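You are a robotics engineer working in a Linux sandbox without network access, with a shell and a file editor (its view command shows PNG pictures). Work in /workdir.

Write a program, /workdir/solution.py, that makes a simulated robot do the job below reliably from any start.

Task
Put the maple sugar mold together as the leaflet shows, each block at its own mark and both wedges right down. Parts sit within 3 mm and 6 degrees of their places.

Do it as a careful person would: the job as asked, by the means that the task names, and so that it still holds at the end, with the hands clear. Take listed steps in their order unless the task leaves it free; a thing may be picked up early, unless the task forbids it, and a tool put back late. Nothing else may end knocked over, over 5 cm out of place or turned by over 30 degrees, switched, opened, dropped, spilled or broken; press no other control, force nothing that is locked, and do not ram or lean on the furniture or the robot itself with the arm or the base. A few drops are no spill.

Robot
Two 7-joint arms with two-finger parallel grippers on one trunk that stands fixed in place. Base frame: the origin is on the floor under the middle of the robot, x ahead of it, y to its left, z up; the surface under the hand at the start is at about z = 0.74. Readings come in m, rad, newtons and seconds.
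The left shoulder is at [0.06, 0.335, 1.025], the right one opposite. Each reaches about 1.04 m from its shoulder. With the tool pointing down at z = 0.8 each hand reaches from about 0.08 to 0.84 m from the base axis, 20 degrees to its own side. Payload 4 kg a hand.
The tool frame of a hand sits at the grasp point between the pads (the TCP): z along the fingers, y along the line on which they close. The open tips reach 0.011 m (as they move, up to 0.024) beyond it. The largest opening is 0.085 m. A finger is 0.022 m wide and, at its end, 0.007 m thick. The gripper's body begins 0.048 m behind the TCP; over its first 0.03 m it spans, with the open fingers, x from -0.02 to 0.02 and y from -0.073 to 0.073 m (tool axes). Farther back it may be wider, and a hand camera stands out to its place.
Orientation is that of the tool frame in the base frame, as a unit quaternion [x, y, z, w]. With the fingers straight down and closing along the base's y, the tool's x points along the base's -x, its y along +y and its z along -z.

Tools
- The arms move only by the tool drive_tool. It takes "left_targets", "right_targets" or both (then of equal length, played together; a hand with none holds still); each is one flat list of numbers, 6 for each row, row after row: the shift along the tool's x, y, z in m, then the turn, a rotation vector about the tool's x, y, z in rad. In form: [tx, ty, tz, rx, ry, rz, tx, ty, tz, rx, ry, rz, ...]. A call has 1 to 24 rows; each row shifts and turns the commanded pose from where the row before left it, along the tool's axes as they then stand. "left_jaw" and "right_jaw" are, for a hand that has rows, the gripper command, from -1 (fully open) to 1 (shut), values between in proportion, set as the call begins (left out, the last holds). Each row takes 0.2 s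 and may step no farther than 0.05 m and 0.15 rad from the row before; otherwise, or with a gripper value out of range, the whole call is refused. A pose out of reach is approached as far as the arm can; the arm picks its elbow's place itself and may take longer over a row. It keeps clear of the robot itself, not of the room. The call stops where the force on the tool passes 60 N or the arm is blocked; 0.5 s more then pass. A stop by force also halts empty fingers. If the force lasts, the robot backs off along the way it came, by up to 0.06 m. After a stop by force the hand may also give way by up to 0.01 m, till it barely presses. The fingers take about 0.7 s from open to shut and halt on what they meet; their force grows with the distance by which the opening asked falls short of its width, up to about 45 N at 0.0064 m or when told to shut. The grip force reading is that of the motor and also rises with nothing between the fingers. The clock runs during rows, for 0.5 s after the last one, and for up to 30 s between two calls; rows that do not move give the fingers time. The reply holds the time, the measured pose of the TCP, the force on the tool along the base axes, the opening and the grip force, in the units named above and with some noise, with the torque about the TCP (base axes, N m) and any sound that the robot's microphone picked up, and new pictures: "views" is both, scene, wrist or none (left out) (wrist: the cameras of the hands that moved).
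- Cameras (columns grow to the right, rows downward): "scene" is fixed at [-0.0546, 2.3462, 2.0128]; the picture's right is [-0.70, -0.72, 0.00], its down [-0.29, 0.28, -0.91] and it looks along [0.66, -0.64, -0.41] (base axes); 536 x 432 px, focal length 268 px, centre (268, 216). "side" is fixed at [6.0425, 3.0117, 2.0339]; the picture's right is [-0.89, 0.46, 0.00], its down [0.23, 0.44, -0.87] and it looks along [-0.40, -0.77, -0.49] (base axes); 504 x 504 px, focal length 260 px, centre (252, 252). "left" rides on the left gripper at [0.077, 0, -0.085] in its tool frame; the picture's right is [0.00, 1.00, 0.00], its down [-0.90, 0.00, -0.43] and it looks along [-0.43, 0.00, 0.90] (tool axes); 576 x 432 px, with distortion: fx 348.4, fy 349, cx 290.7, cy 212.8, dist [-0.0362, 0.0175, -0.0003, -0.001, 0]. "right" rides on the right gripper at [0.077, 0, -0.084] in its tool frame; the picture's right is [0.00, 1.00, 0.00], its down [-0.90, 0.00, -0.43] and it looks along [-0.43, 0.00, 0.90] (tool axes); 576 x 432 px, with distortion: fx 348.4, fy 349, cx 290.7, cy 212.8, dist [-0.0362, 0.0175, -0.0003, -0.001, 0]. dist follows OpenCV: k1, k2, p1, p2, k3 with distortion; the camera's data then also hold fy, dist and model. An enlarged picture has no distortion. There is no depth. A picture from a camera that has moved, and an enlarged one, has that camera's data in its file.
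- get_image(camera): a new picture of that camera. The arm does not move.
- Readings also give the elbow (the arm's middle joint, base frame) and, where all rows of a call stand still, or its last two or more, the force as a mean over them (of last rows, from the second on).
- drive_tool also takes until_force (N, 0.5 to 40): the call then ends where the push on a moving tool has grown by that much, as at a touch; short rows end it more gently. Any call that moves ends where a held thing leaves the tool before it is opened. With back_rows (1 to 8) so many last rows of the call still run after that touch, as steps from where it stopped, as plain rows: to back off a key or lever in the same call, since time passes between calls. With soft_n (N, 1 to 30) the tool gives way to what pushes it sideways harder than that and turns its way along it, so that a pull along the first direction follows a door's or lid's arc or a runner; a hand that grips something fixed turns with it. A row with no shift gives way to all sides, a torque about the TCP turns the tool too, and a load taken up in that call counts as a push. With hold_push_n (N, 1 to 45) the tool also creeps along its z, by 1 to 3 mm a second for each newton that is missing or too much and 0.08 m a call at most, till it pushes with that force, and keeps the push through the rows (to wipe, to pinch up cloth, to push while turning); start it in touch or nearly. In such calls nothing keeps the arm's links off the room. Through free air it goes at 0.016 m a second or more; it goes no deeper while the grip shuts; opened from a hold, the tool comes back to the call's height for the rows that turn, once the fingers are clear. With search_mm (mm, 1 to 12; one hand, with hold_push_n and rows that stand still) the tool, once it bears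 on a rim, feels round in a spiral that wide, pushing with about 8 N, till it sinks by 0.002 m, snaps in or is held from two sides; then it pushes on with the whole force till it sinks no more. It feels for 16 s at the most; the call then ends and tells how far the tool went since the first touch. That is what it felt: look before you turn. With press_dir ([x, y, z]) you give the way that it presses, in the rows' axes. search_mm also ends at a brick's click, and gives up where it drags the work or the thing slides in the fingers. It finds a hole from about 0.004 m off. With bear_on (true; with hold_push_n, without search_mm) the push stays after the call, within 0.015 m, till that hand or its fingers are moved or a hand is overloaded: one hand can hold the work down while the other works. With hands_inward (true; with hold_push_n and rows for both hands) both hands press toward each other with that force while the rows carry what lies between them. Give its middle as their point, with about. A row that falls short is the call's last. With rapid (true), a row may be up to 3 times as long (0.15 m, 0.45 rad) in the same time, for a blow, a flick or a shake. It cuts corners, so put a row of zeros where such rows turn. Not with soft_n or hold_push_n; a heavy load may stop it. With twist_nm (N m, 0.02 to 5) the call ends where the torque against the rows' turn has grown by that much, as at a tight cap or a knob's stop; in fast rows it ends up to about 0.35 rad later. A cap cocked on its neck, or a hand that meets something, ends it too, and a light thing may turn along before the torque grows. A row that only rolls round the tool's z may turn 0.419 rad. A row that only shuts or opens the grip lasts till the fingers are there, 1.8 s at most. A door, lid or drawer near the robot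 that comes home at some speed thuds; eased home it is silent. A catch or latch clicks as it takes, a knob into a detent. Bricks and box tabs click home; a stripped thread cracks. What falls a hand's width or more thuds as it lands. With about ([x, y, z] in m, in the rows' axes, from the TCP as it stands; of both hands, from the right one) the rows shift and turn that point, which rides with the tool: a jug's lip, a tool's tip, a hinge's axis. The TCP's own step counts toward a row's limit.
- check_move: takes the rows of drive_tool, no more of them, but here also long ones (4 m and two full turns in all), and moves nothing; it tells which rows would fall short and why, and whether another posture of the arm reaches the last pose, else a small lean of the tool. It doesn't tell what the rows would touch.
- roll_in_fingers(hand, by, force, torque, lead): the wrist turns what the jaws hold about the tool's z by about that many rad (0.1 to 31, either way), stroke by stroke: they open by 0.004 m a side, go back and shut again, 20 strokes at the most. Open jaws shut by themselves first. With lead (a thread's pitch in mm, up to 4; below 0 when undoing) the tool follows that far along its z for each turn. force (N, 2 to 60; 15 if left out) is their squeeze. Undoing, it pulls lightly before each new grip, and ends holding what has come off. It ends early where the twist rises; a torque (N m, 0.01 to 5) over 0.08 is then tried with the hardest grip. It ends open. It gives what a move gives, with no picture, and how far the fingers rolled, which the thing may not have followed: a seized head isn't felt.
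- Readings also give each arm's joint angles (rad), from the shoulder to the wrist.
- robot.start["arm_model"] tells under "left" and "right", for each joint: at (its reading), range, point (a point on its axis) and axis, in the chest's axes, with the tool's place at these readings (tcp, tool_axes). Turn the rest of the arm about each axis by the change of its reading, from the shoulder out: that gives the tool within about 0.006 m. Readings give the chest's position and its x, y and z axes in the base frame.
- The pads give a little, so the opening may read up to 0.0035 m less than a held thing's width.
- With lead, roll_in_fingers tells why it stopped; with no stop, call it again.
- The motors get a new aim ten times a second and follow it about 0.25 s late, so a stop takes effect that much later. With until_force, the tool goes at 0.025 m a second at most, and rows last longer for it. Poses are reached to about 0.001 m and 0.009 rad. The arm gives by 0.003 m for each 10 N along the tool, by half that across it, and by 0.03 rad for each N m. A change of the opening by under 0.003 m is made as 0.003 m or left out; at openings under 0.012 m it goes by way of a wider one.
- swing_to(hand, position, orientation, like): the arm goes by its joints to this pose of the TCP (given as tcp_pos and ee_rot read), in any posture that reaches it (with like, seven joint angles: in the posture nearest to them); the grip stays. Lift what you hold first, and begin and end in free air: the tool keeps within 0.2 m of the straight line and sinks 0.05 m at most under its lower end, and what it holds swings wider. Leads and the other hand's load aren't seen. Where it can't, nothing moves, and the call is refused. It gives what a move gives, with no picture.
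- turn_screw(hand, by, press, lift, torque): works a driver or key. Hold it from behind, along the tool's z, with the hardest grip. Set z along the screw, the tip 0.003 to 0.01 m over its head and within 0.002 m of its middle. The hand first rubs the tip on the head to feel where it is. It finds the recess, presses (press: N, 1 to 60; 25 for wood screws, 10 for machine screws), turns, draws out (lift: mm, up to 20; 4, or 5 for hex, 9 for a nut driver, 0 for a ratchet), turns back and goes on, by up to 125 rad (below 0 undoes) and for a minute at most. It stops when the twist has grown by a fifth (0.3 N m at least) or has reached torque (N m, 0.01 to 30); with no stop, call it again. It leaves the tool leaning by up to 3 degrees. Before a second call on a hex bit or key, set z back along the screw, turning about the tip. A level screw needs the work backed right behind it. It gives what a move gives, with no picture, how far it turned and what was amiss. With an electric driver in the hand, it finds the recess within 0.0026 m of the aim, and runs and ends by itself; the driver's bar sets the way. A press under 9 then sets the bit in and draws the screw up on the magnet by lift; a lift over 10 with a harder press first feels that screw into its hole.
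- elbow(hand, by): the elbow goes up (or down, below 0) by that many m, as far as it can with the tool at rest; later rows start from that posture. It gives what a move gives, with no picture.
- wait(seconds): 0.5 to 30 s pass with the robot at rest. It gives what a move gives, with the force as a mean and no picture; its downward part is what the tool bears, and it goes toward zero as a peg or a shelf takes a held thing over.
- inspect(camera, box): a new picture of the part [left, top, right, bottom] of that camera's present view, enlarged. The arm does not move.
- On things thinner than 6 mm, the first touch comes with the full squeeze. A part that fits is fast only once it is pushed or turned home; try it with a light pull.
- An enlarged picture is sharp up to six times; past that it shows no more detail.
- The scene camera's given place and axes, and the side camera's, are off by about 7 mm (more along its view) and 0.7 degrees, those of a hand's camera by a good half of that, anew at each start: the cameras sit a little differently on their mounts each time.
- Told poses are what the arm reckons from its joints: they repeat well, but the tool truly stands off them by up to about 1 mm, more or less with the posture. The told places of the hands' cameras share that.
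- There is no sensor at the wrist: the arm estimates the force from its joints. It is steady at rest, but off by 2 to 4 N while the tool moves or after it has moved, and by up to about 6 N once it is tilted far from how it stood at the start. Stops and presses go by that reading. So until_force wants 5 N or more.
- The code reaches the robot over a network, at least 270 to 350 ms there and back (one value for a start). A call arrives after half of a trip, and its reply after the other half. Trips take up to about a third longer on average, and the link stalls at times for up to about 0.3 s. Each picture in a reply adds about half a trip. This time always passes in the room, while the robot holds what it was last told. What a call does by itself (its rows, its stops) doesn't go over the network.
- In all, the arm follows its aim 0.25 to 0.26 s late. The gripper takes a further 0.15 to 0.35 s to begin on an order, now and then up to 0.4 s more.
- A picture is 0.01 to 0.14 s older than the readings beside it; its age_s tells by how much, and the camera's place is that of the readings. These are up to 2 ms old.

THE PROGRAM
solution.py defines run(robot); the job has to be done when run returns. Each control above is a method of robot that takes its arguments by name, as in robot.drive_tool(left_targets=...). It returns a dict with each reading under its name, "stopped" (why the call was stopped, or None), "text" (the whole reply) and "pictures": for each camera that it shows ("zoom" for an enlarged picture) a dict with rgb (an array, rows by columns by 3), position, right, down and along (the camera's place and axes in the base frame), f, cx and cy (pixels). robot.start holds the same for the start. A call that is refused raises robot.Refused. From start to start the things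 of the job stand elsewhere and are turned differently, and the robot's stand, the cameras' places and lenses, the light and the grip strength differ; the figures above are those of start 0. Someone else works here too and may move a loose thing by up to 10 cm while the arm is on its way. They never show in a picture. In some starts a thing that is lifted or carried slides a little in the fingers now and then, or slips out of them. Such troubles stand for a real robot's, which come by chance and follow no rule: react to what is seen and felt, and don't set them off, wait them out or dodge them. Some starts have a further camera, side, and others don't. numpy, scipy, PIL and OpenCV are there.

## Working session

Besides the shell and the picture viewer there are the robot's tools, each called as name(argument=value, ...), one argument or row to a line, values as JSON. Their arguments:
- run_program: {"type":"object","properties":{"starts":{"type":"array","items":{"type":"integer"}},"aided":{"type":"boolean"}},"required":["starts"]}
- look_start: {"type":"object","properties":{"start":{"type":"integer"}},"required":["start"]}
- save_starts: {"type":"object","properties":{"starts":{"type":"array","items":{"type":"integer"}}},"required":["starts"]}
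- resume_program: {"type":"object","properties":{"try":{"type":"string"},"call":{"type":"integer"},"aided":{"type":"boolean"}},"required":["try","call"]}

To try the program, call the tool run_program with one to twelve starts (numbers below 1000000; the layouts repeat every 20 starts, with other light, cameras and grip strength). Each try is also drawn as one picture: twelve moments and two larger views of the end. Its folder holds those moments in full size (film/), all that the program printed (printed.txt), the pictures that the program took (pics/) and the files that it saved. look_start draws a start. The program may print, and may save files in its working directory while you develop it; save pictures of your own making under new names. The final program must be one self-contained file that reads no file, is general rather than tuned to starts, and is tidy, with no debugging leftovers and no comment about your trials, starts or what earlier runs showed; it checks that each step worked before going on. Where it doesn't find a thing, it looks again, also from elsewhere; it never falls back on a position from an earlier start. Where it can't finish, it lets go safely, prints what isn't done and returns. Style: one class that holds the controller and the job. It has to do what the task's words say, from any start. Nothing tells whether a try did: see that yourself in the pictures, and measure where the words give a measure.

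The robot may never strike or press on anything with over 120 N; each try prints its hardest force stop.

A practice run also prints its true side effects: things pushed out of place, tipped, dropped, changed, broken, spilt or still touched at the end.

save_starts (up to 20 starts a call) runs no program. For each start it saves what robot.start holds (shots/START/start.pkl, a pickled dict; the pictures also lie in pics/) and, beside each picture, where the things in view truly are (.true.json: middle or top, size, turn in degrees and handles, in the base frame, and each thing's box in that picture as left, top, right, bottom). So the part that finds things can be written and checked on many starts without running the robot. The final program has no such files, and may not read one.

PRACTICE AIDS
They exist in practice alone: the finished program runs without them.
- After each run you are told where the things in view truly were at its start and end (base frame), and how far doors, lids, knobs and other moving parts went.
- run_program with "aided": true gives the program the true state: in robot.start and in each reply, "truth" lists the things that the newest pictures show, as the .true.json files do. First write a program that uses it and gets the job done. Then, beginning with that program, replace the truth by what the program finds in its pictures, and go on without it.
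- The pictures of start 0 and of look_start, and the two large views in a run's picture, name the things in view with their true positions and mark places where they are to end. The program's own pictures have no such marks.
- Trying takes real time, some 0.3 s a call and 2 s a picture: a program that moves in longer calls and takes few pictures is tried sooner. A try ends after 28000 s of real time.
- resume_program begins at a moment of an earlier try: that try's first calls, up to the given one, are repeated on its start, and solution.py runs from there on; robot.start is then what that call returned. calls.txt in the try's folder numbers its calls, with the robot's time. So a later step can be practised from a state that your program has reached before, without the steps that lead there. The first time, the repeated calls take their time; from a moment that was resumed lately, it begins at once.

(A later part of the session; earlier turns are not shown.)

```bash
cd /workdir && cat src/a_geom.py src/b_parts.py
```

```text
"""Puts the maple sugar mold together with two arms and their hand cameras."""
import heapq
import itertools
from functools import lru_cache
from types import SimpleNamespace as Record

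import cv2
import numpy as np
from numpy.linalg import inv as inverse
from scipy.optimize import least_squares
from scipy.spatial import ConvexHull
from scipy.spatial.transform import Rotation

MM = 1e-3
DEG = np.pi / 180
UP = np.array([0.0, 0.0, 1.0])


# ---------------------------------------------------------------- poses (4 x 4 matrices)

def pose_of(position=(0, 0, 0), rotation=np.eye(3)):
    pose = np.eye(4)
    pose[:3, :3], pose[:3, 3] = rotation, position
    return pose


def shift(x=0.0, y=0.0, z=0.0):
    return pose_of((x, y, z))


def turn(axis, angle):
    """Rotation about the x, y or z axis."""
    return pose_of(rotation=cv2.Rodrigues(angle * np.eye(3)['xyz'.index(axis)])[0])


def apply(pose, points):
    return np.asarray(points) @ pose[:3, :3].T + pose[:3, 3]


def nudged(pose, twist):
    """The pose shifted and turned about its own origin by a twist given in the outer frame."""
    twist = np.asarray(twist, float)
    return pose_of(pose[:3, 3] + twist[:3], cv2.Rodrigues(twist[3:])[0] @ pose[:3, :3])


def twist_between(start, end):
    """The twist with which nudged() takes start to end."""
    rotation = Rotation.from_matrix(end[:3, :3] @ start[:3, :3].T)
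    return np.r_[end[:3, 3] - start[:3, 3], rotation.as_rotvec()]


def apart(one, other):
    """Distance and angle between two poses."""
    twist = twist_between(one, other)
    return np.linalg.norm(twist[:3]), np.linalg.norm(twist[3:])


def raised(pose, height, direction=UP):
    return shift(*(height * direction)) @ pose


def levelled(pose):
    return pose_of(pose[:3, 3]) @ turn('z', np.arctan2(pose[1, 0], pose[0, 0]))


def wrapped(angle):
    return (angle + np.pi) % (2 * np.pi) - np.pi


def unit(vectors):
    return vectors / np.maximum(np.linalg.norm(vectors, axis=-1, keepdims=True), 1e-12)


# ---------------------------------------------------------------- shapes (unions of convex solids)

def box(xs, ys, zs):
    return np.array(list(itertools.product(xs, ys, zs)), float)


def span(middle, width):
    return middle - width / 2, middle + width / 2


def bevelled(xs, ys, zs, bevel):
    limits = np.array([xs, ys, zs], float)
    inner = limits + [bevel, -bevel]
    return np.vstack([box(*np.where(np.arange(3)[:, None] == axis, limits, inner)) for axis in range(3)])


def rectangle(xs, ys, z):
    return box(xs, ys, [z])[[0, 1, 3, 2]]


def ring(x, y, z, radius, count=16):
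    angles = np.arange(count) * 2 * np.pi / count
    return np.c_[x + radius * np.cos(angles), y + radius * np.sin(angles), np.full(count, z)]


def faces_of(solids):
    """Face planes (normal, offset) of convex solids, repeated to one length."""
    faces = [np.unique(ConvexHull(solid).equations.round(9), axis=0) for solid in solids]
    count = max(map(len, faces))
    return np.array([np.resize(planes, (count, 4)) for planes in faces])


def clearance(faces, points):
    """Roughly how far each point lies outside the solids; negative inside."""
    heights = points @ faces[..., :3].reshape(-1, 3).T + faces[..., 3].ravel()
    return heights.reshape(len(points), *faces.shape[:2]).max(2).min(1)


def hidden(faces, eye, points):
    """Whether the solids cut the line of sight from the eye to each point."""
    height = faces[..., :3] @ eye + faces[..., 3]
    slope = ((points - eye) @ faces[..., :3].reshape(-1, 3).T).reshape(len(points), *height.shape)
    cut = -height / np.where(np.abs(slope) < 1e-12, 1e-12, slope)
    enter = np.where(slope < 0, cut, 0).max(2)
    leave = np.where(slope >= 0, cut, 1).min(2)
    return (enter < np.minimum(leave, 1)).any(1)


def creases_of(solid, step):
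    """Rows of point, direction and the two face normals, sampled along the edges of a convex solid."""
    hull = ConvexHull(solid)
    for face, neighbours in enumerate(hull.neighbors):
        for other in neighbours[neighbours > face]:
            normals = hull.equations[[face, other], :3]
            if normals[0] @ normals[1] < 0.999:
                start, end = solid[np.intersect1d(hull.simplices[face], hull.simplices[other])]
                yield from ((point, unit(end - start), *normals) for point in points_along(start, end, step))


def points_along(start, end, step):
    count = max(1, round(np.linalg.norm(end - start) / step))
    return start + (np.arange(count)[:, None] + 0.5) / count * (end - start)


def make_shape(kind, sharp=(), smooth=(), outlines=(), relief=0.0, step=2.0, sanding=0.15):
    """A shape from millimetre data, with sample points along its creases and flat outlines.

    The creases of the smooth solids show only where they lie on the silhouette. With a relief, the outlines
    (clockwise) stand that high, and show at their foot on the near side.
    """
    solids = [solid * MM for solid in (*sharp, *smooth)]
    faces = faces_of(solids)
    creases = [np.array(list(creases_of(solid, step * MM))) for solid in solids]
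    for rows in creases[:len(sharp)]:
        rows[:, 2:] = 0
    creases = np.vstack(creases)
    points, directions = creases[:, 0], creases[:, 1]
    across = unit(np.cross(directions, np.eye(3)[np.abs(directions).argmin(1)]))
    angles = (np.arange(32) + 0.5)[:, None, None] * np.pi / 16
    spokes = np.cos(angles) * across + np.sin(angles) * np.cross(directions, across)
    free = np.array([clearance(faces, points + 0.2 * MM * spoke) > 0 for spoke in spokes])
    outward, opening = unit((spokes * free[..., None]).sum(0)), free.sum(0)
    probes = points + 0.1 * MM * outward
    creases[opening > 20, 0] -= sanding * MM * outward[opening > 20]
    rows = list(np.concatenate([creases, probes[:, None]], 1)[(opening > 0) & (opening != 16)])
    for outline in outlines:
        for start, end in zip(outline * MM, np.roll(outline, -1, 0) * MM):
            way = unit(end - start)
            for top, normal in ((relief, UP), (0, -UP)) if relief else ((0, 0 * UP),):
                rows += [(point, way, normal, np.cross(UP, way), point + 0.3 * MM * UP)
                         for point in points_along(start, end, step * MM) + top * MM * UP]
    rows, corners = np.array(rows), np.vstack(solids)
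    frame = np.vstack([corners, [solid.mean(0) for solid in solids], rows[::max(1, int(4 / step)), 0]])
    return Record(kind=kind, solids=solids, faces=faces, points=rows[:, 0], directions=rows[:, 1], normals=rows[:, 2:4],
                  probes=rows[:, 4], corners=corners[ConvexHull(corners).vertices], frame=frame,
                  low=corners.min(0), high=corners.max(0), middle=(corners.min(0) + corners.max(0)) / 2)


def joined(kind, bodies):
    """One rigid shape made of several bodies (pairs of shape and pose)."""
    count = max(shape.faces.shape[1] for shape, _ in bodies)
    faces = np.vstack([shape.faces.take(range(count), 1, mode='wrap') @ inverse(pose) for shape, pose in bodies])
    places = {name: np.vstack([apply(pose, getattr(shape, name)) for shape, pose in bodies])
              for name in ('points', 'probes', 'frame', 'corners')}
    ways = {name: np.vstack([getattr(shape, name) @ pose[:3, :3].T for shape, pose in bodies])
            for name in ('directions', 'normals')}
    low, high = places['frame'].min(0), places['frame'].max(0)
    return Record(kind=kind, faces=faces, low=low, high=high, middle=(low + high) / 2, **places, **ways)


def room_around(shape, pose, others, enough=0.03):
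    """The least gap between a body and the others; negative where they overlap."""
    least = enough
    for other, at in others:
        relative = inverse(at) @ pose
        corners = apply(relative, shape.corners)
        if (corners.min(0) > other.high + least).any() or (corners.max(0) < other.low - least).any():
            continue
        for points, solid in ((apply(relative, shape.frame), other), (apply(inverse(relative), other.frame), shape)):
            margin = max(least, 0)
            points = points[((points > solid.low - margin) & (points < solid.high + margin)).all(1)]
            if len(points):
                least = min(least, clearance(solid.faces, points).min())
    return least


# ---------------------------------------------------------------- the kit (millimetres, origins at the foot)

PLATE = 18                      # height of the base's plate
MIDLINE = 3.5                   # the mold's middle, across the base
PINS = [(x, MIDLINE + y) for x in (-113, 113) for y in (-37, 37)]
MARKS = {'tree': -58, 'heart': 0, 'star': 58}
BOARD = 11                      # height of the boards on which the parts wait


def motif(name, scale=1.0, at=(0, 0, 16)):
    """Outline of a block's picture."""
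    if name == 'tree':
        half = np.array([(0, 19), (7, 7.7), (3.6, 7.7), (10.8, -2.5), (5.5, -2.5), (14, -13), (2.2, -13), (2.2, -19)])
        outline = np.vstack([half, half[:0:-1] * (-1, 1)])
    elif name == 'star':
        angles = np.arange(10) * np.pi / 5
        outline = np.c_[np.sin(angles), np.cos(angles)] * np.tile([19.5, 8.7], 5)[:, None] - (0, 1.5)
    else:
        t = np.arange(24) * np.pi / 12
        height = 13 * np.cos(t) - 5 * np.cos(2 * t) - 2 * np.cos(3 * t) - np.cos(4 * t)
        outline = 1.08 * np.c_[16 * np.sin(t) ** 3, height + 2.4]
    return np.c_[outline * scale, np.zeros(len(outline))] + at


def base_shape():
    studs = [bevelled(span(x, 20), span(MIDLINE, 20), (0, PLATE + 7), 1) for x in MARKS.values()]
    studs.append(bevelled(span(-87, 8), span(MIDLINE, 64.5), (0, 63), 1))
    studs = [np.maximum(stud, (-999, -999, PLATE)) for stud in studs]
    pins = [np.vstack([ring(x, y, PLATE + z, r, 12) for z, r in ((0, 4), (13, 4), (17, 2))]) for x, y in PINS]
    marks = [motif(name, 0.47, (x, -56, PLATE)) for name, x in MARKS.items()]
    return make_shape('base', [box(span(0, 285.3), span(0, 137.4), (2, PLATE))], studs + pins, marks)


def side_shape():
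    lands = np.reshape([-101.3, *(edge for x in (-87, -29, 29, 87) for edge in span(x, 9.3)), 101.3], (5, 2))
    solids = [box(span(0, 202.6), (-9, 4), (0, 45))] + [box(xs, (4, 9), (0, 45)) for xs in lands]
    for end in (-1, 1):
        solids += [box((101.3 * end, 124.7 * end), (-9, 9), (0, 39)), box((124.7 * end, 135 * end), (-9, 9), (0, 45))]
    return make_shape('side', solids, outlines=[ring(x, 0, 39, 4.7) for x in (-113, 113)])


def yoke_shape():
    across = span(0, 22)
    legs = [np.vstack([box(across, (51 * end, 63 * end), (6, 26)), box(across, (54 * end, 63 * end), [0])])
            for end in (-1, 1)]
    return make_shape('yoke', [box(across, span(0, 126), (26, 44)), *legs], step=1.5, sanding=0.05,
                      outlines=[rectangle(span(0, 11.3), span(-46.7, 9.5), 44)])


def wedge_shape():
    stem = np.vstack([box(span(0, 10), span(0, 7.9), (12.5, 40)), box(span(0, 10), span(0, 2), [0])])
    return make_shape('wedge', smooth=[stem, bevelled(span(0, 22), span(0, 14), (40, 58), 1.3)], step=1)


def divider_shape():
    slab = np.vstack([box(span(0, 8), span(0, 64.6), (4, 60)), box(span(0, 8), span(0, 58.6), [0])])
    return make_shape('divider', [slab], step=1.5)


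def block_shape(name):
    slab = box(span(0, 48.2), span(0, 54), (0, 16))
    return make_shape(name, [slab], outlines=[motif(name)], relief=3, step=1.5, sanding=0.05)


def board_shape(name, length, width, rack):
    return make_shape(name, [box(span(0, length), span(0, width), (4, BOARD)), box(*rack)], step=4)


def leaflet_shape():
    easel = np.vstack([box(span(0, 420), span(0, 193), [0]), box(span(0, 420), span(0, 2), [265])])
    return make_shape('leaflet', [easel], step=6)


SHAPES = {shape.kind: shape for shape in (
    base_shape(), side_shape(), yoke_shape(), wedge_shape(), divider_shape(), leaflet_shape(), *map(block_shape, MARKS),
    board_shape('frame board', 285, 225, (span(0, 120), span(85, 30), (BOARD, 41))),
    board_shape('print board', 225, 200, (span(0, 150), span(45, 80), (BOARD, 25))),
)}
FITTINGS = ('leaflet', 'frame board', 'print board')
FLAT = ('base', 'mold', *FITTINGS)      # these always stand level on the table
STOCK = {'base': 1, 'leaflet': 1, 'print board': 1, 'frame board': 1, 'side': 2, 'divider': 3,
         'tree': 1, 'heart': 1, 'star': 1, 'wedge': 2, 'yoke': 2}

# Turns that leave a part looking the same.
SYMMETRIES = {kind: [np.eye(4)] + [turn('z', np.pi)] * (kind in ('wedge', 'divider')) for kind in SHAPES}

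# The faces on which a part can rest, upright first.
RESTINGS = [turn(axis, angle * DEG) for axis, angle in zip('yyyxxy', (0, 90, -90, 90, -90, 180))]

# The push in newtons with which a kind goes in, and how far in metres it may seem to stand proud once it is home.
FITS = {'side': (9, 0.003), 'divider': (12, 0.006), 'yoke': (10, 0.0025), 'wedge': (25, 0.0015),
        **dict.fromkeys(MARKS, (20, 0.002))}


def make_seat(name, kind, place, gates, mates=(), reverse=False):
    """A part's place on the base. The gates are the heights above it at which the part enters something,
    each with a sideways allowance; the mates are the seats of the parts that it fits into."""
    pose = shift(*np.multiply(place, MM)) @ turn('z', np.pi * reverse)
    return Record(name=name, kind=kind, pose=pose, gates=np.multiply(gates, MM), mates=mates)


def leaflet_steps():
    """The seats, grouped and ordered as in the leaflet."""
    ends, sides = {'tree-end': -113, 'star-end': 113}, ('marked-edge side', 'plain-edge side')
    return [
        [make_seat(f'{kind} block', kind, (x, MIDLINE, PLATE), [(45, 1.5, 0)] * (kind == 'tree') + [(7, 0, 0)])
         for kind, x in MARKS.items()],
        [make_seat(name, 'side', (0, MIDLINE + 37 * way, PLATE), [(45, 0, way), (17, 0, 0.7 * way)], reverse=way > 0)
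         for name, way in zip(sides, (-1, 1))],
        [make_seat(f'divider after the {kind}', 'divider', (x + 29, MIDLINE, PLATE), [(45, 0, 0)], sides)
         for kind, x in MARKS.items()],
        [make_seat(f'{end} yoke', 'yoke', (x, 0, PLATE + 13), [(26, 0, 0.5), (6, 0, 0)], sides)
         for end, x in ends.items()],
        [make_seat(f'{end} wedge', 'wedge', (x, -46.7, PLATE + 17), [(40, 0, 0)], [f'{end} yoke'])
         for end, x in ends.items()],
    ]


# ---------------------------------------------------------------- the hand (tool frame)

DOWN = turn('y', np.pi)         # fingers down, camera toward the robot
WIDEST = 0.085


def tip_depth(gap):
    """How far the fingertips reach beyond the TCP at this opening."""
    return np.sqrt(0.0575 ** 2 - (gap / 2 - 0.0055) ** 2) - 0.033


def pad_solid(face, tip, side, thickness=6.5):
    profile = [(x, tip - z) for x, z in ((11, 37.5), (11, 4), (9.8, 1.2), (7, 0))]
    return np.array([(x * flip, side * y, z) for x, z in profile for flip in (-1, 1) for y in (face, face + thickness)])


def hand_solids(gap):
    """Fingers, links, body, camera and wrist at this opening, in millimetres."""
    face, tip = gap / 2 / MM, tip_depth(gap) / MM
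    solids = []
    for side in (-1, 1):
        back = [(6.5, 6), (9.5, 6), (13.5, 13), (13.5, 40), (6.5, 40)]
        links = [(face + 1, tip - 39), (face + 16, tip - 37), (face + 31, tip - 45), (48 + 0.6 * face, -90),
                 (0, -90), (min(face, 12), -50)]
        solids += [pad_solid(face, tip, side),
                   np.array([(x, side * (face + y), tip - z) for y, z in back for x in (-8, 8)]),
                   np.array([(x, side * y, z) for y, z in links for x in (-19, 19)])]
    return solids + [box((-20, 20), (-40, 40), (-70, -48)), box((-52, 40), (-20, 20), (-120, -76)),
                     np.vstack([ring(0, 0, z, 47, 8) for z in (-72, -350)]),
                     box((40, 102), (-18, 18), (-120, -76)), box((40, 85), (-47, 47), (-170, -125))]


@lru_cache(maxsize=None)
def hand_parts(millimetres):
    solids = hand_solids(millimetres * MM)
    return Record(whole=make_shape('hand', solids, step=5), jaws=make_shape('hand', solids[:7], step=20),
                  unpadded=make_shape('hand', [solids[index] for index in (2, 5, 6, 7, 8, 9, 10)], step=5))


def hand_at(gap):
    """The whole hand, the jaws that its camera sees, and what lies behind the fingers, at this opening."""
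    return hand_parts(int(np.clip(round(gap / MM), 0, 85)))


# Where a kind can be gripped: the middle and size of a box, a cost for each axis along which the jaws may close,
# and a cost for each centimetre between the grip and the box's middle.
HANDLES = {
    'base': ((-87, MIDLINE, 42), (8, 64.5, 42), {1: 0, 0: 1}, 0.1),
    'side': ((0, 0, 22.5), (200, 18, 45), {1: 0, 2: 0.5}, 0.25),
    'yoke': ((0, 0, 35), (22, 126, 18), {0: 0, 2: 0.5}, 0.1),
    'wedge': ((0, 0, 49), (22, 14, 18), {0: 0, 1: 1}, 0.5),
    'divider': ((0, 0, 30), (8, 64.6, 60), {0: 0, 1: 1, 2: 1}, 0.3),
    **{kind: ((0, 0, 8), (48.2, 54, 16), {0: 0, 1: 0}, 0.5) for kind in MARKS},
}


@lru_cache(maxsize=None)
def grasps_for(kind):
    """Tool poses in the part's frame, with the width gripped and a cost that favours broad, balanced holds."""
    middle, size, axes, lever_cost = HANDLES[kind]
    poses, widths, costs = [], [], []
    for axis, extra in axes.items():
        closing = np.eye(3)[axis]
        face = box(*([0] if index == axis else np.arange(0.5, length) - length / 2 for index, length in enumerate(size)))
        for angle in np.arange(0, 360, 15) * DEG:
            approach = cv2.Rodrigues(closing * angle)[0] @ np.roll(closing, 1)
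            lateral = np.cross(closing, approach)
            across, along = face @ lateral, face @ approach
            count = int((across.max() - 4) / 6)
            for offset, depth in itertools.product(np.arange(-count, count + 1) * 6, (7, 9, 11, 14, 18, 23)):
                band = np.abs(across - offset) < 10
                tip = along[band].min() + depth
                touched = band & (along < tip)
                if touched.sum() < 45:
                    continue
                tcp = (middle + offset * lateral + tip * approach) * MM - tip_depth(size[axis] * MM) * approach
                cost = extra + 2.5 * np.exp(-touched.sum() / 200) + lever_cost * np.linalg.norm(face[touched].mean(0)) / 10
                for flip in (1, -1):
                    poses.append(pose_of(tcp, np.c_[flip * lateral, flip * closing, approach]))
                    widths.append(size[axis] * MM)
                    costs.append(cost)
    return Record(poses=np.array(poses), widths=np.array(widths), costs=np.array(costs))


# ---------------------------------------------------------------- the arms

HANDS = {'left': 1, 'right': -1}
SHOULDER = {hand: np.array([0.06, 0.335 * way, 1.025]) for hand, way in HANDS.items()}
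WRIST_LENGTH = 0.31             # from the wrist's middle to the TCP
ARM_LENGTH = 0.728              # from the shoulder to the wrist's middle, nearly stretched


def wrist_from(hand, poses):
    """Where the wrist stands from the shoulder for one or many tool poses."""
    return poses[..., :3, 3] - WRIST_LENGTH * poses[..., :3, 2] - SHOULDER[hand]


def heading(poses):
    """How far the tool is turned about the vertical, whatever its lean."""
    return np.arctan2(-poses[..., 1, 0] - poses[..., 0, 1], poses[..., 1, 1] - poses[..., 0, 0])


def bearing(hand, poses):
    wrist = wrist_from(hand, poses)
    return np.arctan2(wrist[..., 1], wrist[..., 0])


def strain(hand, poses):
    """A cost for tool poses: it grows near the arm's limits, and is infinite beyond them."""
    wrist = wrist_from(hand, poses)
    stretch = np.linalg.norm(wrist, axis=-1)
    lean = np.arccos(np.clip(-poses[..., 2, 2], -1, 1))
    roll_left = np.abs(wrapped(heading(poses) - bearing(hand, poses)))
    backward = (poses[..., :3, 2] * unit(wrist)).sum(-1)
    cost = (lean / (25 * DEG)) ** 1.5 + np.maximum(stretch - ARM_LENGTH + 0.03, 0) * 30
    cost = cost + 1.5 * np.maximum(0.8 - roll_left, 0) + 6 * np.maximum(-0.35 - backward, 0)
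    return np.where((stretch < ARM_LENGTH) & (stretch > 0.2), cost, np.inf)


def glide(start, end, spin=None, step=0.04, swivel=0.14):
    """Evenly spaced poses from start (left out) to end, turning about the vertical by spin on the way."""
    spin = wrapped(heading(end) - heading(start)) if spin is None else spin
    rest = twist_between(start, turn('z', -spin) @ end)[3:]
    way = end[:3, 3] - start[:3, 3]
    count = int(np.ceil(max(np.linalg.norm(way) / step, (abs(spin) + np.linalg.norm(rest)) / swivel, 1)))
    return [nudged(nudged(start, np.r_[way, rest] * share), np.r_[0, 0, 0, 0, 0, spin * share])
            for share in np.arange(1, count + 1) / count]


def rows_through(poses):
    """The drive rows that lead from the first pose through the others."""
    return [twist_between(np.eye(4), inverse(one) @ other) for one, other in zip(poses, poses[1:])]
```

```bash
cd /workdir && cat src/c_vision.py src/d_search.py; cat dev/debug_tail.py
```

```text
# ---------------------------------------------------------------- pictures

def project(view, points):
    local = apply(inverse(view.camera), points)
    return local[..., :2] / np.maximum(local[..., 2:], 0.01) * view.focal + view.centre


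def in_frame(view, pixels, margin=3):
    size = np.array(view.image.shape[1::-1])
    return ((pixels > margin) & (pixels < size - 1 - margin)).all(-1)


def unobstructed(view, points, bodies):
    """Which points none of the bodies (pairs of shape and pose) hides from the camera."""
    seen = np.ones(len(points), bool)
    eye = view.camera[:3, 3]
    sight = unit(points - eye)
    for shape, pose in bodies:
        middle = apply(pose, shape.middle) - eye
        radius = np.linalg.norm(shape.high - shape.low) / 2
        near = seen & (middle @ middle - (sight @ middle) ** 2 < radius ** 2)
        if near.any():
            into = inverse(pose)
            seen[near] = ~hidden(shape.faces, apply(into, eye), apply(into, points[near]))
    return seen


def edge_profiles(view, shape, pose, others, reach, most):
    """Edge strength across each visible crease, reach pixels either way, and how a twist moves the crease."""
    points = apply(pose, shape.points)
    facing = np.einsum('nki,ni->nk', shape.normals, shape.points - apply(inverse(pose), view.camera[:3, 3]))
    chosen = np.flatnonzero(in_frame(view, project(view, points)) & (facing.prod(1) <= 0))
    chosen = chosen[::max(1, len(chosen) // (2 * most))]
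    chosen = chosen[unobstructed(view, apply(pose, shape.probes[chosen]), [(shape, pose), *view.hand_bodies, *others])]
    points = points[chosen]
    pixels = project(view, points)
    along = project(view, points + MM * shape.directions[chosen] @ pose[:3, :3].T) - pixels
    normal = unit(along) @ [[0, 1], [-1, 0]]
    offsets = np.arange(-reach - 1, reach + 2)
    if not len(chosen):
        return chosen, np.zeros((0, 2 * reach + 1)), np.zeros((0, 6))
    colours = 0
    for aside in (-1.2, 0, 1.2):
        grid = ((pixels + aside * unit(along))[:, None] + offsets[:, None] * normal[:, None]).astype(np.float32)
        colours = colours + cv2.remap(view.image, grid, None, cv2.INTER_LINEAR, borderMode=cv2.BORDER_REPLICATE) / 3
    strength = np.linalg.norm(colours[:, 2:] - colours[:, :-2], axis=2)
    strength /= np.sqrt(colours.mean((1, 2)) / 255 + 0.1)[:, None] * 25
    moved = np.stack([project(view, points + 1e-4 * axis) - pixels for axis in np.eye(3)], 2) / 1e-4
    slope = np.einsum('ni,nij->nj', normal, moved)
    return chosen, strength, np.c_[slope, np.cross(points - pose[:3, 3], slope)]


def nearest_edges(strength, expected):
    """Sub-pixel offset and weight of the edge that lies nearest to the expected offset in each profile."""
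    before, here, after = strength[:, :-2], strength[:, 1:-1], strength[:, 2:]
    peak = (here > before) & (here >= after) & (here > 0.25)
    offsets = np.arange(here.shape[1]) - here.shape[1] // 2
    offsets = offsets + 0.5 * (before - after) / np.minimum(before - 2 * here + after, -1e-6)
    appeal = np.where(peak, np.sqrt(np.minimum(here, 3)) / (1 + ((offsets - expected[:, None]) / 1.5) ** 2), 0)
    best = np.arange(len(here)), appeal.argmax(1)
    return np.where(peak[best], offsets[best], 99), np.minimum(here[best], 1) * peak[best]


def coarse_twist(strength, slopes, spread, rng):
    """The twist, within about the spread, that lays the most creases on edges (cross-entropy search)."""
    reach = strength.shape[1] // 2
    strength = np.minimum(strength, 1).astype(np.float32)
    strength -= strength.mean(1, keepdims=True)
    rows = np.arange(len(strength)) * strength.shape[1]
    mean, scatter = np.zeros(6), np.diag(spread ** 2)
    for blur, count in ((reach / 8, 1500), (reach / 12, 600), (reach / 20, 400), (0.3, 300), (0.3, 300)):
        table = cv2.GaussianBlur(strength, (0, 1), max(blur, 0.3)).ravel()
        twists = np.vstack([mean, rng.multivariate_normal(mean, scatter, count, method='eigh')])
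        columns = np.clip(np.rint(twists @ slopes.T).astype(int) + reach, 0, 2 * reach)
        score = table[rows + columns].mean(1) - 0.002 * ((twists / spread) ** 2).sum(1)
        best = twists[np.argsort(-score)[:15]]
        mean = best[:3].mean(0)
        scatter = np.cov(best.T) + np.diag((0.03 * spread) ** 2)
    return best[0]


def fit_pose(views, shape, guess, spread, others=(), search=True):
    """Lays the shape's creases on the pictures' edges, from a guess that is good to about the spread.

    The result tells the pose, the share of the visible creases that found an edge, and the information matrix.
    """
    spread, pose, rng = np.asarray(spread, float), guess, np.random.default_rng(0)

    def measure(reach, most):
        _, strengths, slopes = zip(*(edge_profiles(view, shape, pose, others, reach, most) for view in views))
        return np.vstack(strengths), np.vstack(slopes)

    if search:
        for scale in (1.0, 0.35):
            slopes = measure(1, 60)[1]
            if len(slopes) < 6:
                break
            reach = int(np.clip(2.5 * scale * np.linalg.norm(slopes * spread, axis=1).max(), 4, 60))
            pose = nudged(pose, coarse_twist(*measure(reach, 400 // len(views)), scale * spread, rng))
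    support, count, information = 0.0, 0, np.diag(spread ** -2)
    for _ in range(2):
        strength, slopes = measure(5, 1500)
        count = len(slopes)
        if count < 6:
            break
        twist, drift = np.zeros(6), twist_between(guess, pose)
        for width in (2.0, 1.4, 1.0, 0.8, 0.8):
            offsets, weights = nearest_edges(strength, slopes @ twist)
            misfit = offsets - slopes @ twist
            trust = weights / (1 + (misfit / width) ** 2) ** 2 * min(1, 100 / count)
            information = (slopes.T * trust) @ slopes + np.diag(spread ** -2)
            twist = np.linalg.solve(information, slopes.T @ (trust * offsets) - drift / spread ** 2)
        pose = nudged(pose, twist)
        support = np.mean(weights * np.exp(-(misfit / 1.5) ** 2))
    return Record(pose=pose, support=support, count=count, information=information)


# ---------------------------------------------------------------- finding things by colour and bulk

# Colours relative to the green table: log(red / green), log(green / blue), log(brightness).
# Each entry is the mean, the spread, and how the first two go together.
COLOURS = {
    'table': ((0.01, 0.0, -0.1), (0.04, 0.025, 0.4), 0.0),
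    'board': ((0.12, -0.19, 0.2), (0.025, 0.025, 0.4), 0.4),
    'paper': ((0.24, -0.11, 0.65), (0.02, 0.018, 0.2), 0.3),
    'wood': ((0.40, 0.21, 0.42), (0.06, 0.07, 0.28), 0.7),
    'side': ((0.62, 0.09, -0.16), (0.12, 0.12, 0.5), 0.88),
    'yoke': ((0.41, 0.02, -0.45), (0.06, 0.07, 0.5), 0.8),
    'wedge': ((0.24, -0.04, 0.55), (0.05, 0.06, 0.3), 0.75),
    'tree': ((-0.11, 0.29, -0.04), (0.08, 0.07, 0.3), 0.0),
    'heart': ((1.03, -0.02, 0.06), (0.17, 0.08, 0.3), 0.0),
    'star': ((0.42, 0.84, 0.35), (0.07, 0.26, 0.3), 0.3),
}
PAINT = {'base': ['wood'], 'divider': ['wood'], 'frame board': ['board'], 'print board': ['board'],
         'leaflet': ['paper'], **{kind: [kind] for kind in ('side', 'yoke', 'wedge', 'table')},
         **{kind: ['wood', kind] for kind in MARKS}, 'mold': ['wood', 'side', 'yoke', *MARKS]}
CELL = np.array([0.004, 0.004, 0.006])


def colour_shares(image):
    """For each colour class, how likely each pixel is to show it."""
    light = np.log(image + 4)
    green = (light[..., 1] - light[..., [0, 2]].max(2) > 0.08) & (image[..., 1] > 30)
    light -= np.median(light[green], 0) if green.any() else 0
    tone = np.dstack([light[..., 0] - light[..., 1], light[..., 1] - light[..., 2], light.mean(2)])
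    odds = {}
    for name, (mean, spread, bond) in COLOURS.items():
        u, v, w = np.moveaxis((tone - np.float32(mean)) / np.float32(spread), 2, 0)
        distance = (u * u - 2 * bond * u * v + v * v) / (1 - bond ** 2) + w * w
        odds[name] = (1 + distance / 8) ** -6 * float(np.prod(spread) * np.sqrt(1 - bond ** 2)) ** -0.5
    total = sum(odds.values()) + 0.02
    return {name: value / total for name, value in odds.items()}


def hand_mask(view):
    mask = np.zeros(view.image.shape[:2], np.uint8)
    for shape, pose in view.hand_bodies:
        for solid in shape.solids:
            outline = cv2.convexHull(np.clip(project(view, apply(pose, solid)), -1e4, 1e4).astype(np.int32))
            cv2.fillConvexPoly(mask, outline, 1)
    return cv2.dilate(mask, np.ones((9, 9))) > 0


def colour_space(views, low, high, headroom=0.0):
    """A grid of cells between two corners, and the pixel on which each cell falls in each view.

    Loose things are sought with their lowest points up to the headroom above the grid's floor.
    """
    cells = np.stack(np.meshgrid(*map(np.arange, low, high, CELL), indexing='ij'), -1).astype(np.float32)
    sights = []
    for view in views:
        pixels = project(view, cells.reshape(-1, 3))
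        seen = np.flatnonzero(in_frame(view, pixels))
        flat = np.rint(pixels[seen]).astype(np.int32) @ np.int32([1, view.image.shape[1]])
        free = ~hand_mask(view).ravel()[flat]
        view.shares = view.shares or colour_shares(view.image)
        sights.append((view.shares, seen[free].astype(np.int32), flat[free]))
    return Record(low=np.array(low), size=cells.shape[:3], sights=sights, headroom=headroom, evidence={})


def evidence_for(space, kind):
    """How well the views agree that each cell has this kind's colour."""
    if kind in space.evidence:
        return space.evidence[kind]
    total, count = np.zeros((2, np.prod(space.size)), np.float32)
    for shares, seen, flat in space.sights:
        share = sum(shares[name] for name in PAINT[kind])
        if kind in FITTINGS:
            share = share + 0.6 * (1 - sum(shares[name] for name in {'table', 'board', *PAINT[kind]}))
        total[seen] += np.log(0.15 + 0.85 * share).ravel()[flat]
        count[seen] += 1
    space.evidence = {kind: np.exp((total - 0.3) / (count + 0.2)).reshape(space.size)}
    return space.evidence[kind]


def table_outline(views, height):
    """A convex polygon round the largest patch of the table's colour."""
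    space = colour_space(views, (0.1, -0.9, height), (1.1, 0.9, height + MM))
    _, labels, stats, _ = cv2.connectedComponentsWithStats(np.uint8(evidence_for(space, 'table')[..., 0] > 0.6))
    cells = np.argwhere(np.isin(labels, 1 + np.flatnonzero(stats[1:, cv2.CC_STAT_AREA] > 1500)))
    return ConvexHull(space.low[:2] + cells * CELL[:2]).equations


def likely_poses(space, shape, resting, others, most):
    """Poses at which the shape, resting this way up, fills cells of its colour and leaves those around it free."""
    evidence, rng = evidence_for(space, shape.kind), np.random.default_rng(0)
    corners = apply(resting, shape.corners)
    low, high = corners.min(0), corners.max(0)
    radius = np.linalg.norm((high - low)[:2]) / 2
    inner = rng.uniform(low, np.minimum(high, [1, 1, low[2] + 0.06]), (12000, 3))
    shell = inner + unit(rng.normal(size=inner.shape) * [1, 1, 0]) * (0.009 + 0.13 * radius)
    depth, gap = (clearance(shape.faces, apply(inverse(resting), points)) for points in (inner, shell))
    inner, shell = (points[(depth < -MM) & (gap > 0.003)][:100] for points in (inner, shell))
    anchor = inner[np.linalg.norm(inner - inner.mean(0), axis=1).argmin()]
    offsets = np.vstack([inner, shell]) - anchor
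    weights = np.repeat([1, -0.7], len(inner)) / len(inner)

    def score(trials):
        cos, sin = np.cos(trials[:, 3:]), np.sin(trials[:, 3:])
        turned = cos * offsets[:, 0] - sin * offsets[:, 1], sin * offsets[:, 0] + cos * offsets[:, 1], offsets[:, 2]
        index = [np.clip((trials[:, [axis]] + turned[axis] - space.low[axis]) / CELL[axis] + 0.5,
                         0, space.size[axis] - 1).astype(np.int32) for axis in range(3)]
        return evidence[tuple(index)] @ weights

    lowest = space.low[2] + anchor[2] - low[2]
    highest = lowest + (0 if shape.kind in FLAT else space.headroom)
    anchors = space.low + np.argwhere(evidence > 0.45) * CELL
    anchors = rng.permutation(anchors[(anchors[:, 2] > lowest - 0.004) & (anchors[:, 2] < highest + 0.004)])[:6000]
    for other, pose in others:
        anchors = anchors[clearance(other.faces, apply(inverse(pose), anchors)) > 0.002]
    if not len(anchors):
        return []
    trials = np.c_[anchors[rng.integers(len(anchors), size=40000)], rng.uniform(-np.pi, np.pi, 40000)]
    trials = trials[np.argsort(-np.concatenate([score(batch) for batch in np.split(trials, 10)]))[:4000]]
    found = []
    while len(trials) and len(found) < 2 * most:
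        best = trials[0]
        near = np.linalg.norm(trials[:, :2] - best[:2], axis=1) < 0.012 + 0.15 * radius
        trials = trials[~(near & (np.cos(trials[:, 3] - best[3]) > 0.85))]
        for step in (0.008, 0.005, 0.003, 0.002):
            around = np.vstack([best, best + rng.normal(size=(120, 4)) * step * [1, 1, 0.4, 1 / radius]])
            around[:, 2] = np.clip(around[:, 2], lowest, highest)
            best = around[score(around).argmax()]
        if not any(np.linalg.norm(best[:2] - known[:2]) < 0.01 and np.cos(best[3] - known[3]) > 0.95
                   for _, known in found):
            found.append((score(best[None])[0], best))
    found.sort(key=lambda entry: -entry[0])
    return [shift(*best[:3]) @ turn('z', best[3]) @ shift(*-anchor) @ resting for _, best in found[:most]]


def look_alikes(shape, pose):
    """The turns after which the shape, as it lies, has nearly the same outline."""
    turns = [('z', 2)] * (shape.kind not in ('wedge', 'divider', 'leaflet'))
    if shape.kind in (*MARKS, 'print board'):
        turns += [('z', 1), ('z', 3)]
    if pose[2, 2] < 0.7:
        turns += [('x', 2), ('y', 2)] + [('x', 1), ('x', 3)] * (shape.kind == 'divider')
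    return [shift(*shape.middle) @ turn(axis, quarters * np.pi / 2) @ shift(*-shape.middle) for axis, quarters in turns]


def share_in_view(view, shape, pose):
    points = apply(pose, shape.points[::len(shape.points) // 30])
    return (in_frame(view, project(view, points)) & unobstructed(view, points, view.hand_bodies)).mean()


def best_views(views, shape, pose, most):
    """The views that show the most of the shape, and from nearest."""
    worth = [share_in_view(view, shape, pose) / np.linalg.norm(view.camera[:3, 3] - pose[:3, 3]) for view in views]
    return [views[index] for index in np.argsort(worth)[::-1][:most]]


def colour_match(views, shape, pose, others):
    """How well the pictures show the shape's colours where this pose would put them."""
    kind = shape.kind
    points = np.random.default_rng(0).uniform(shape.low, shape.high, (600, 3))
    patches = [(points[clearance(shape.faces, points) < -MM][:100], PAINT[kind])]
    if kind in MARKS and pose[2, 2] > 0.7:
        points = box(np.arange(-20, 21, 2), np.arange(-20, 21, 2), [19])
        outline = motif(kind)[:, :2].astype(np.float32)
        depth = np.array([cv2.pointPolygonTest(outline, point[:2], True) for point in points])
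        patches += [(points[depth > 1] * MM, [kind]), (points[(depth < -2.5) & (depth > -8)] * MM, ['wood'])]
    match = 1.0
    for points, names in patches:
        points, shares = apply(pose, points), [0.0]
        for view in views:
            pixels = project(view, points)
            seen = in_frame(view, pixels) & unobstructed(view, points, [*view.hand_bodies, *others])
            columns, rows = np.rint(pixels[seen]).astype(int).T
            shares.extend(sum(view.shares[name][rows, columns] for name in names))
        match = min(match, np.mean(shares))
    return match


def best_fit(views, shape, guess, others):
    """The best of the fits from a rough guess: level, tilted or turned round. Its merit also counts the colours."""
    radius = np.linalg.norm(shape.high - shape.low) / 2
    views = best_views(views, shape, guess, 4)

    def attempt(start, slack, tilt, yaw):
        fit = fit_pose(views, shape, start, [slack, slack, 0.004, tilt, tilt, yaw], others)
        match = colour_match(views, shape, fit.pose, others)
        fit.merit = fit.support * min(match + 0.1, 1) ** 0.3 * min(fit.count / 150, 1) ** 0.5 - 0.1 * tilt
        return fit

    tilts = (0.005,) if shape.kind in FLAT else (0.01, min(0.006 / radius, 0.2))
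    fits = [attempt(guess, 0.004 + 0.03 * radius, tilt, 0.02 + 0.007 / radius) for tilt in tilts]
    best = max(fits, key=lambda fit: fit.merit)
    if best.support > 0.4:
        fits += [attempt(best.pose @ twin, 0.002, 0.02, 0.03) for twin in (np.eye(4), *look_alikes(shape, best.pose))]
    return max(fits, key=lambda fit: fit.merit)


def find(views, space, shape, wanted, others):
    """Poses of up to so many things of this shape: upright, else lying on a face, else leaning on something."""
    flat, found = shape.kind in FLAT, []
    solid = [(other, pose) for other, pose in others if 'board' not in other.kind or shape.kind in FITTINGS]
    leaning = [turn(axis, angle * DEG) @ resting for resting in RESTINGS for axis in 'xy' for angle in (-24, 24)]
    rounds = [(RESTINGS[:1], 6 + 3 * wanted), (RESTINGS[1:], 4), (leaning, 2)]
    for restings, most in rounds[:1] if flat else rounds:
        known = others + [(shape, fit.pose) for fit in found if fit.merit > 0.75]
        guesses = [pose for resting in restings for pose in likely_poses(space, shape, resting, known, most)]
        fits, found = found + [best_fit(views, shape, guess, known) for guess in guesses], []
        for fit in sorted(fits, key=lambda fit: -fit.merit):
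            if fit.merit > (0.5 if flat else 0.6) and len(found) < wanted:
                if room_around(shape, fit.pose, solid + [(shape, other.pose) for other in found]) > -0.0025:
                    found.append(fit)
        if len(found) == wanted and found[-1].merit > 0.75:
            break
    return [fit.pose for fit in found]


def calibrate(views, base, height):
    """The twist for each hand's camera mount, and the base's pose, with which all views of the base agree best."""
    fits = [(view, fit_pose([view], SHAPES['base'], base, [0.008] * 3 + [0.015] * 3)) for view in views]
    fits = [(view, fit) for view, fit in fits if fit.support > 0.55 and fit.count > 150]
    wobble = np.diag([0.0005] * 3 + [0.0012] * 3) ** 2
    level = raised(levelled(base), height - base[2, 3])

    def misfits(values):
        twists, pose = dict(zip(HANDS, values.reshape(3, 6))), nudged(level, values[12:])
        result = [values[:12] / np.tile([0.005] * 3 + [0.008] * 3, 2), values[12:] / [1, 1, 0.001, 0.001, 0.001, 1]]
        for view, fit in fits:
            camera = view.tool @ nudged(inverse(view.tool) @ view.camera, twists[view.hand])
            error = twist_between(pose, camera @ inverse(view.camera) @ fit.pose)
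            result.append(np.linalg.solve(np.linalg.cholesky(4 * np.linalg.inv(fit.information) + wobble), error))
        return np.concatenate(result)

    values = least_squares(misfits, np.zeros(18), x_scale=0.001, loss='soft_l1', f_scale=2).x
    return dict(zip(HANDS, values.reshape(3, 6))), nudged(level, values[12:])


# ======== development only
import pickle, time, traceback, sys
np.set_printoptions(precision=2, suppress=True, linewidth=200)
K6 = np.array([1e3] * 3 + [1 / DEG] * 3)
LOG = open('log.txt', 'w')
def log(*a): _print(*a, file=LOG, flush=True)
_print = print
def print(*a, **k):
    _print(*a, **k); log('SAID', *a)
    if sys.exc_info()[0]: log('   at', ' < '.join('%s:%d' % (f.name, f.lineno) for f in traceback.extract_tb(sys.exc_info()[2])[::-1] if f.name != 'g'))
STATE = Record(n=0, calls=0, view=None, job=None, depth=0, drops=0)
def wrap_method(name, before=None, after=None):
    f = getattr(MoldBuilder, name)
    def g(self, *a, **k):
        if before: before(self, *a, **k)
        t = time.process_time()
        r = f(self, *a, **k)
        if after: after(self, r, time.process_time() - t, *a, **k)
        return r
    setattr(MoldBuilder, name, g)
def snap(self):
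    v = STATE.view
    if v is not None:
        pickle.dump(dict(camera=v.camera, tool=v.tool, focal=v.focal, centre=v.centre, hand=v.hand, gap=STATE.gap, mount=self.mount[v.hand],
                         bodies=[(t.kind, t.pose.copy(), t.seat.name if t.seat else None) for t in self.things]), open('v%03d.pkl' % v.n, 'wb'))
def after_picture(self, v, dt, hand):
    STATE.n += 1; v.n = STATE.n; STATE.view = v; STATE.gap = self.gap(hand); snap(self)
    log('  pic', v.n, hand)
wrap_method('picture', after=after_picture)
_fit = fit_pose
FITLOG = []
def fit_pose(views, shape, guess, spread, others=(), search=True):
    r = _fit(views, shape, guess, spread, others, search)
    if STATE.depth == 0: FITLOG.append((shape.kind, r))
    return r
def before_see(self, *a): FITLOG.clear(); STATE.before = {id(t): t.pose for t in self.things}
def after_see(self, r, dt, view, thing=None, *a):
    snap(self)
    t = thing if hasattr(thing, 'shape') else self.base
    f = next((f for k, f in FITLOG if np.allclose(f.pose, t.pose, atol=1e-7)), FITLOG[0][1])
    log('    see', t.kind, '%.2f' % f.support, f.count, 'n%d' % len(FITLOG), twist_between(STATE.before[id(t)], t.pose) * K6)
for _n in ('see_thing', 'see_held', 'see_mold'): wrap_method(_n, before_see, after_see)
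def quiet(self, *a): STATE.depth += 1; STATE.before = {id(t): t.pose for t in self.things}; STATE.keep = list(self.things)
def loud(self, r, dt, *a):
    STATE.depth -= 1; snap(self)
    log('STOCK %.0fs' % dt, 'missing', self.missing(), 'lost', self.mold_lost, 'table %.4f' % self.table)
    for t in self.things:
        if id(t) not in STATE.before or max(apart(STATE.before[id(t)], t.pose) / np.array([.003, .06])) > 1:
            log('    +', t.kind, apply(t.pose, t.shape.middle) * 1e3, Rotation.from_matrix(t.pose[:3, :3]).as_euler('ZYX', True).round(0), t.seat.name if t.seat else '')
wrap_method('take_stock', quiet, loud)
def after_choose(self, p, dt, options):
    if p is None: return log('CHOOSE none of', len(options), '%.1fs' % dt)
    log('CHOOSE', describe(p), 'of', len(options), '%.1fs' % dt)
def describe(p):
    return ' '.join(map(str, (p.thing.kind, p.hand, [s.seat.name for s in p.stations if hasattr(s, 'seat')], 'cost %.2f' % p.cost, 'tip', (p.grasp @ shift(z=tip_depth(p.width)))[:3, 3] * 1e3, 'dir', p.grasp[:3, 2],
        'w %.0f' % (p.width * 1e3), np.round(np.array(p.openings) * 1e3), 'lean', np.round([np.arccos(-(s.pose @ p.grasp)[2, 2]) / DEG for s in p.stations]))))
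wrap_method('choose', after=after_choose)
wrap_method('plan_pass', after=lambda self, r, dt, *a: log('PASS %.1fs' % dt, *((describe(r[0]), '\n   ->', describe(r[1]), '\n   at', r[2][:3, 3], [(r[2] @ p.grasp)[:3, 2] for p in r[:2]]) if r else ['none'])))
wrap_method('in_reach', after=lambda self, r, dt, *a: r or log('  not in reach'))
def after_sight(self, r, dt, hand, seat):
    o = self.offset_from(seat, self.held[hand]) * 1e3; log('   offset', o.min(0), o.max(0))
wrap_method('sight', after=after_sight)
def after_seated(self, r, dt, t, s):
    snap(self); o = self.offset_from(s, t) * 1e3; log('SEATED', s.name, o.min(0), o.max(0))
wrap_method('mark_seated', after=after_seated)
for _n in ('recover', 'put_down', 'hand_over', 'survey'): wrap_method(_n, before=lambda self, *a, n=_n: log(n.upper()))
def after_aim(self, r, dt, hand, asked):
    R, k = self.readings, STATE.last
    log('  drive t%.0f' % R['t'], hand[0], len(k[hand + '_targets']) // 6, 'err', twist_between(asked, self.tool[hand]) * K6, 'F', np.array(R[hand + '_wrist_force']).round(1), 'gap %.1f' % (self.gap(hand) * 1e3), 'q7 %.1f' % R[hand + '_joint angles'][6],
        'SEARCH' if 'search_mm' in k else 'uf%d' % k['until_force'] if 'until_force' in k else '', R['stopped'] or '', [l for l in R['text'].split('\n') if 'sound' in l.lower() or 'heard' in l.lower()] or '')
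wrap_method('follow_aim', after=after_aim)
class Counting:
    def __init__(self, robot): self.robot = robot; self.start = robot.start; self.Refused = robot.Refused
    def __getattr__(self, name):
        def call(**k):
            STATE.calls += 1; STATE.last = k
            return getattr(self.robot, name)(**k)
        return call
def checkpoint(self, *a):
    log('CHECKPOINT', STATE.calls)
    state = {k: v for k, v in vars(self).items() if k not in ('robot', 'readings')}
    shapes = [vars(t).pop('shape') for t in self.things]
    pickle.dump((state, STATE.calls, STATE.n), open('state%d.pkl' % STATE.calls, 'wb'))
    for t, s in zip(self.things, shapes): t.shape = s
wrap_method('advance', before=checkpoint)
def run(robot):
    robot = Counting(robot)
    if RESUME:
        job = MoldBuilder.__new__(MoldBuilder); job.robot = robot
        state, STATE.calls, STATE.n = pickle.load(open(RESUME, 'rb')); vars(job).update(state); job.steps = leaflet_steps()
        seats = {s.name: s for s in itertools.chain(*job.steps)}
        for t in job.things: t.shape = SHAPES[t.kind]; t.seat = t.seat and seats[t.seat.name]
        job.note(robot.wait(seconds=0.5))
    else:
        job = MoldBuilder(robot)
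    try:
        job.build()
    except Exception as e:
        log(traceback.format_exc()); print('CRASH', repr(e))
    print('seated', sum(bool(t.seat) for t in job.things), 't', job.readings['t'], 'cpu %.0f' % time.process_time())
```

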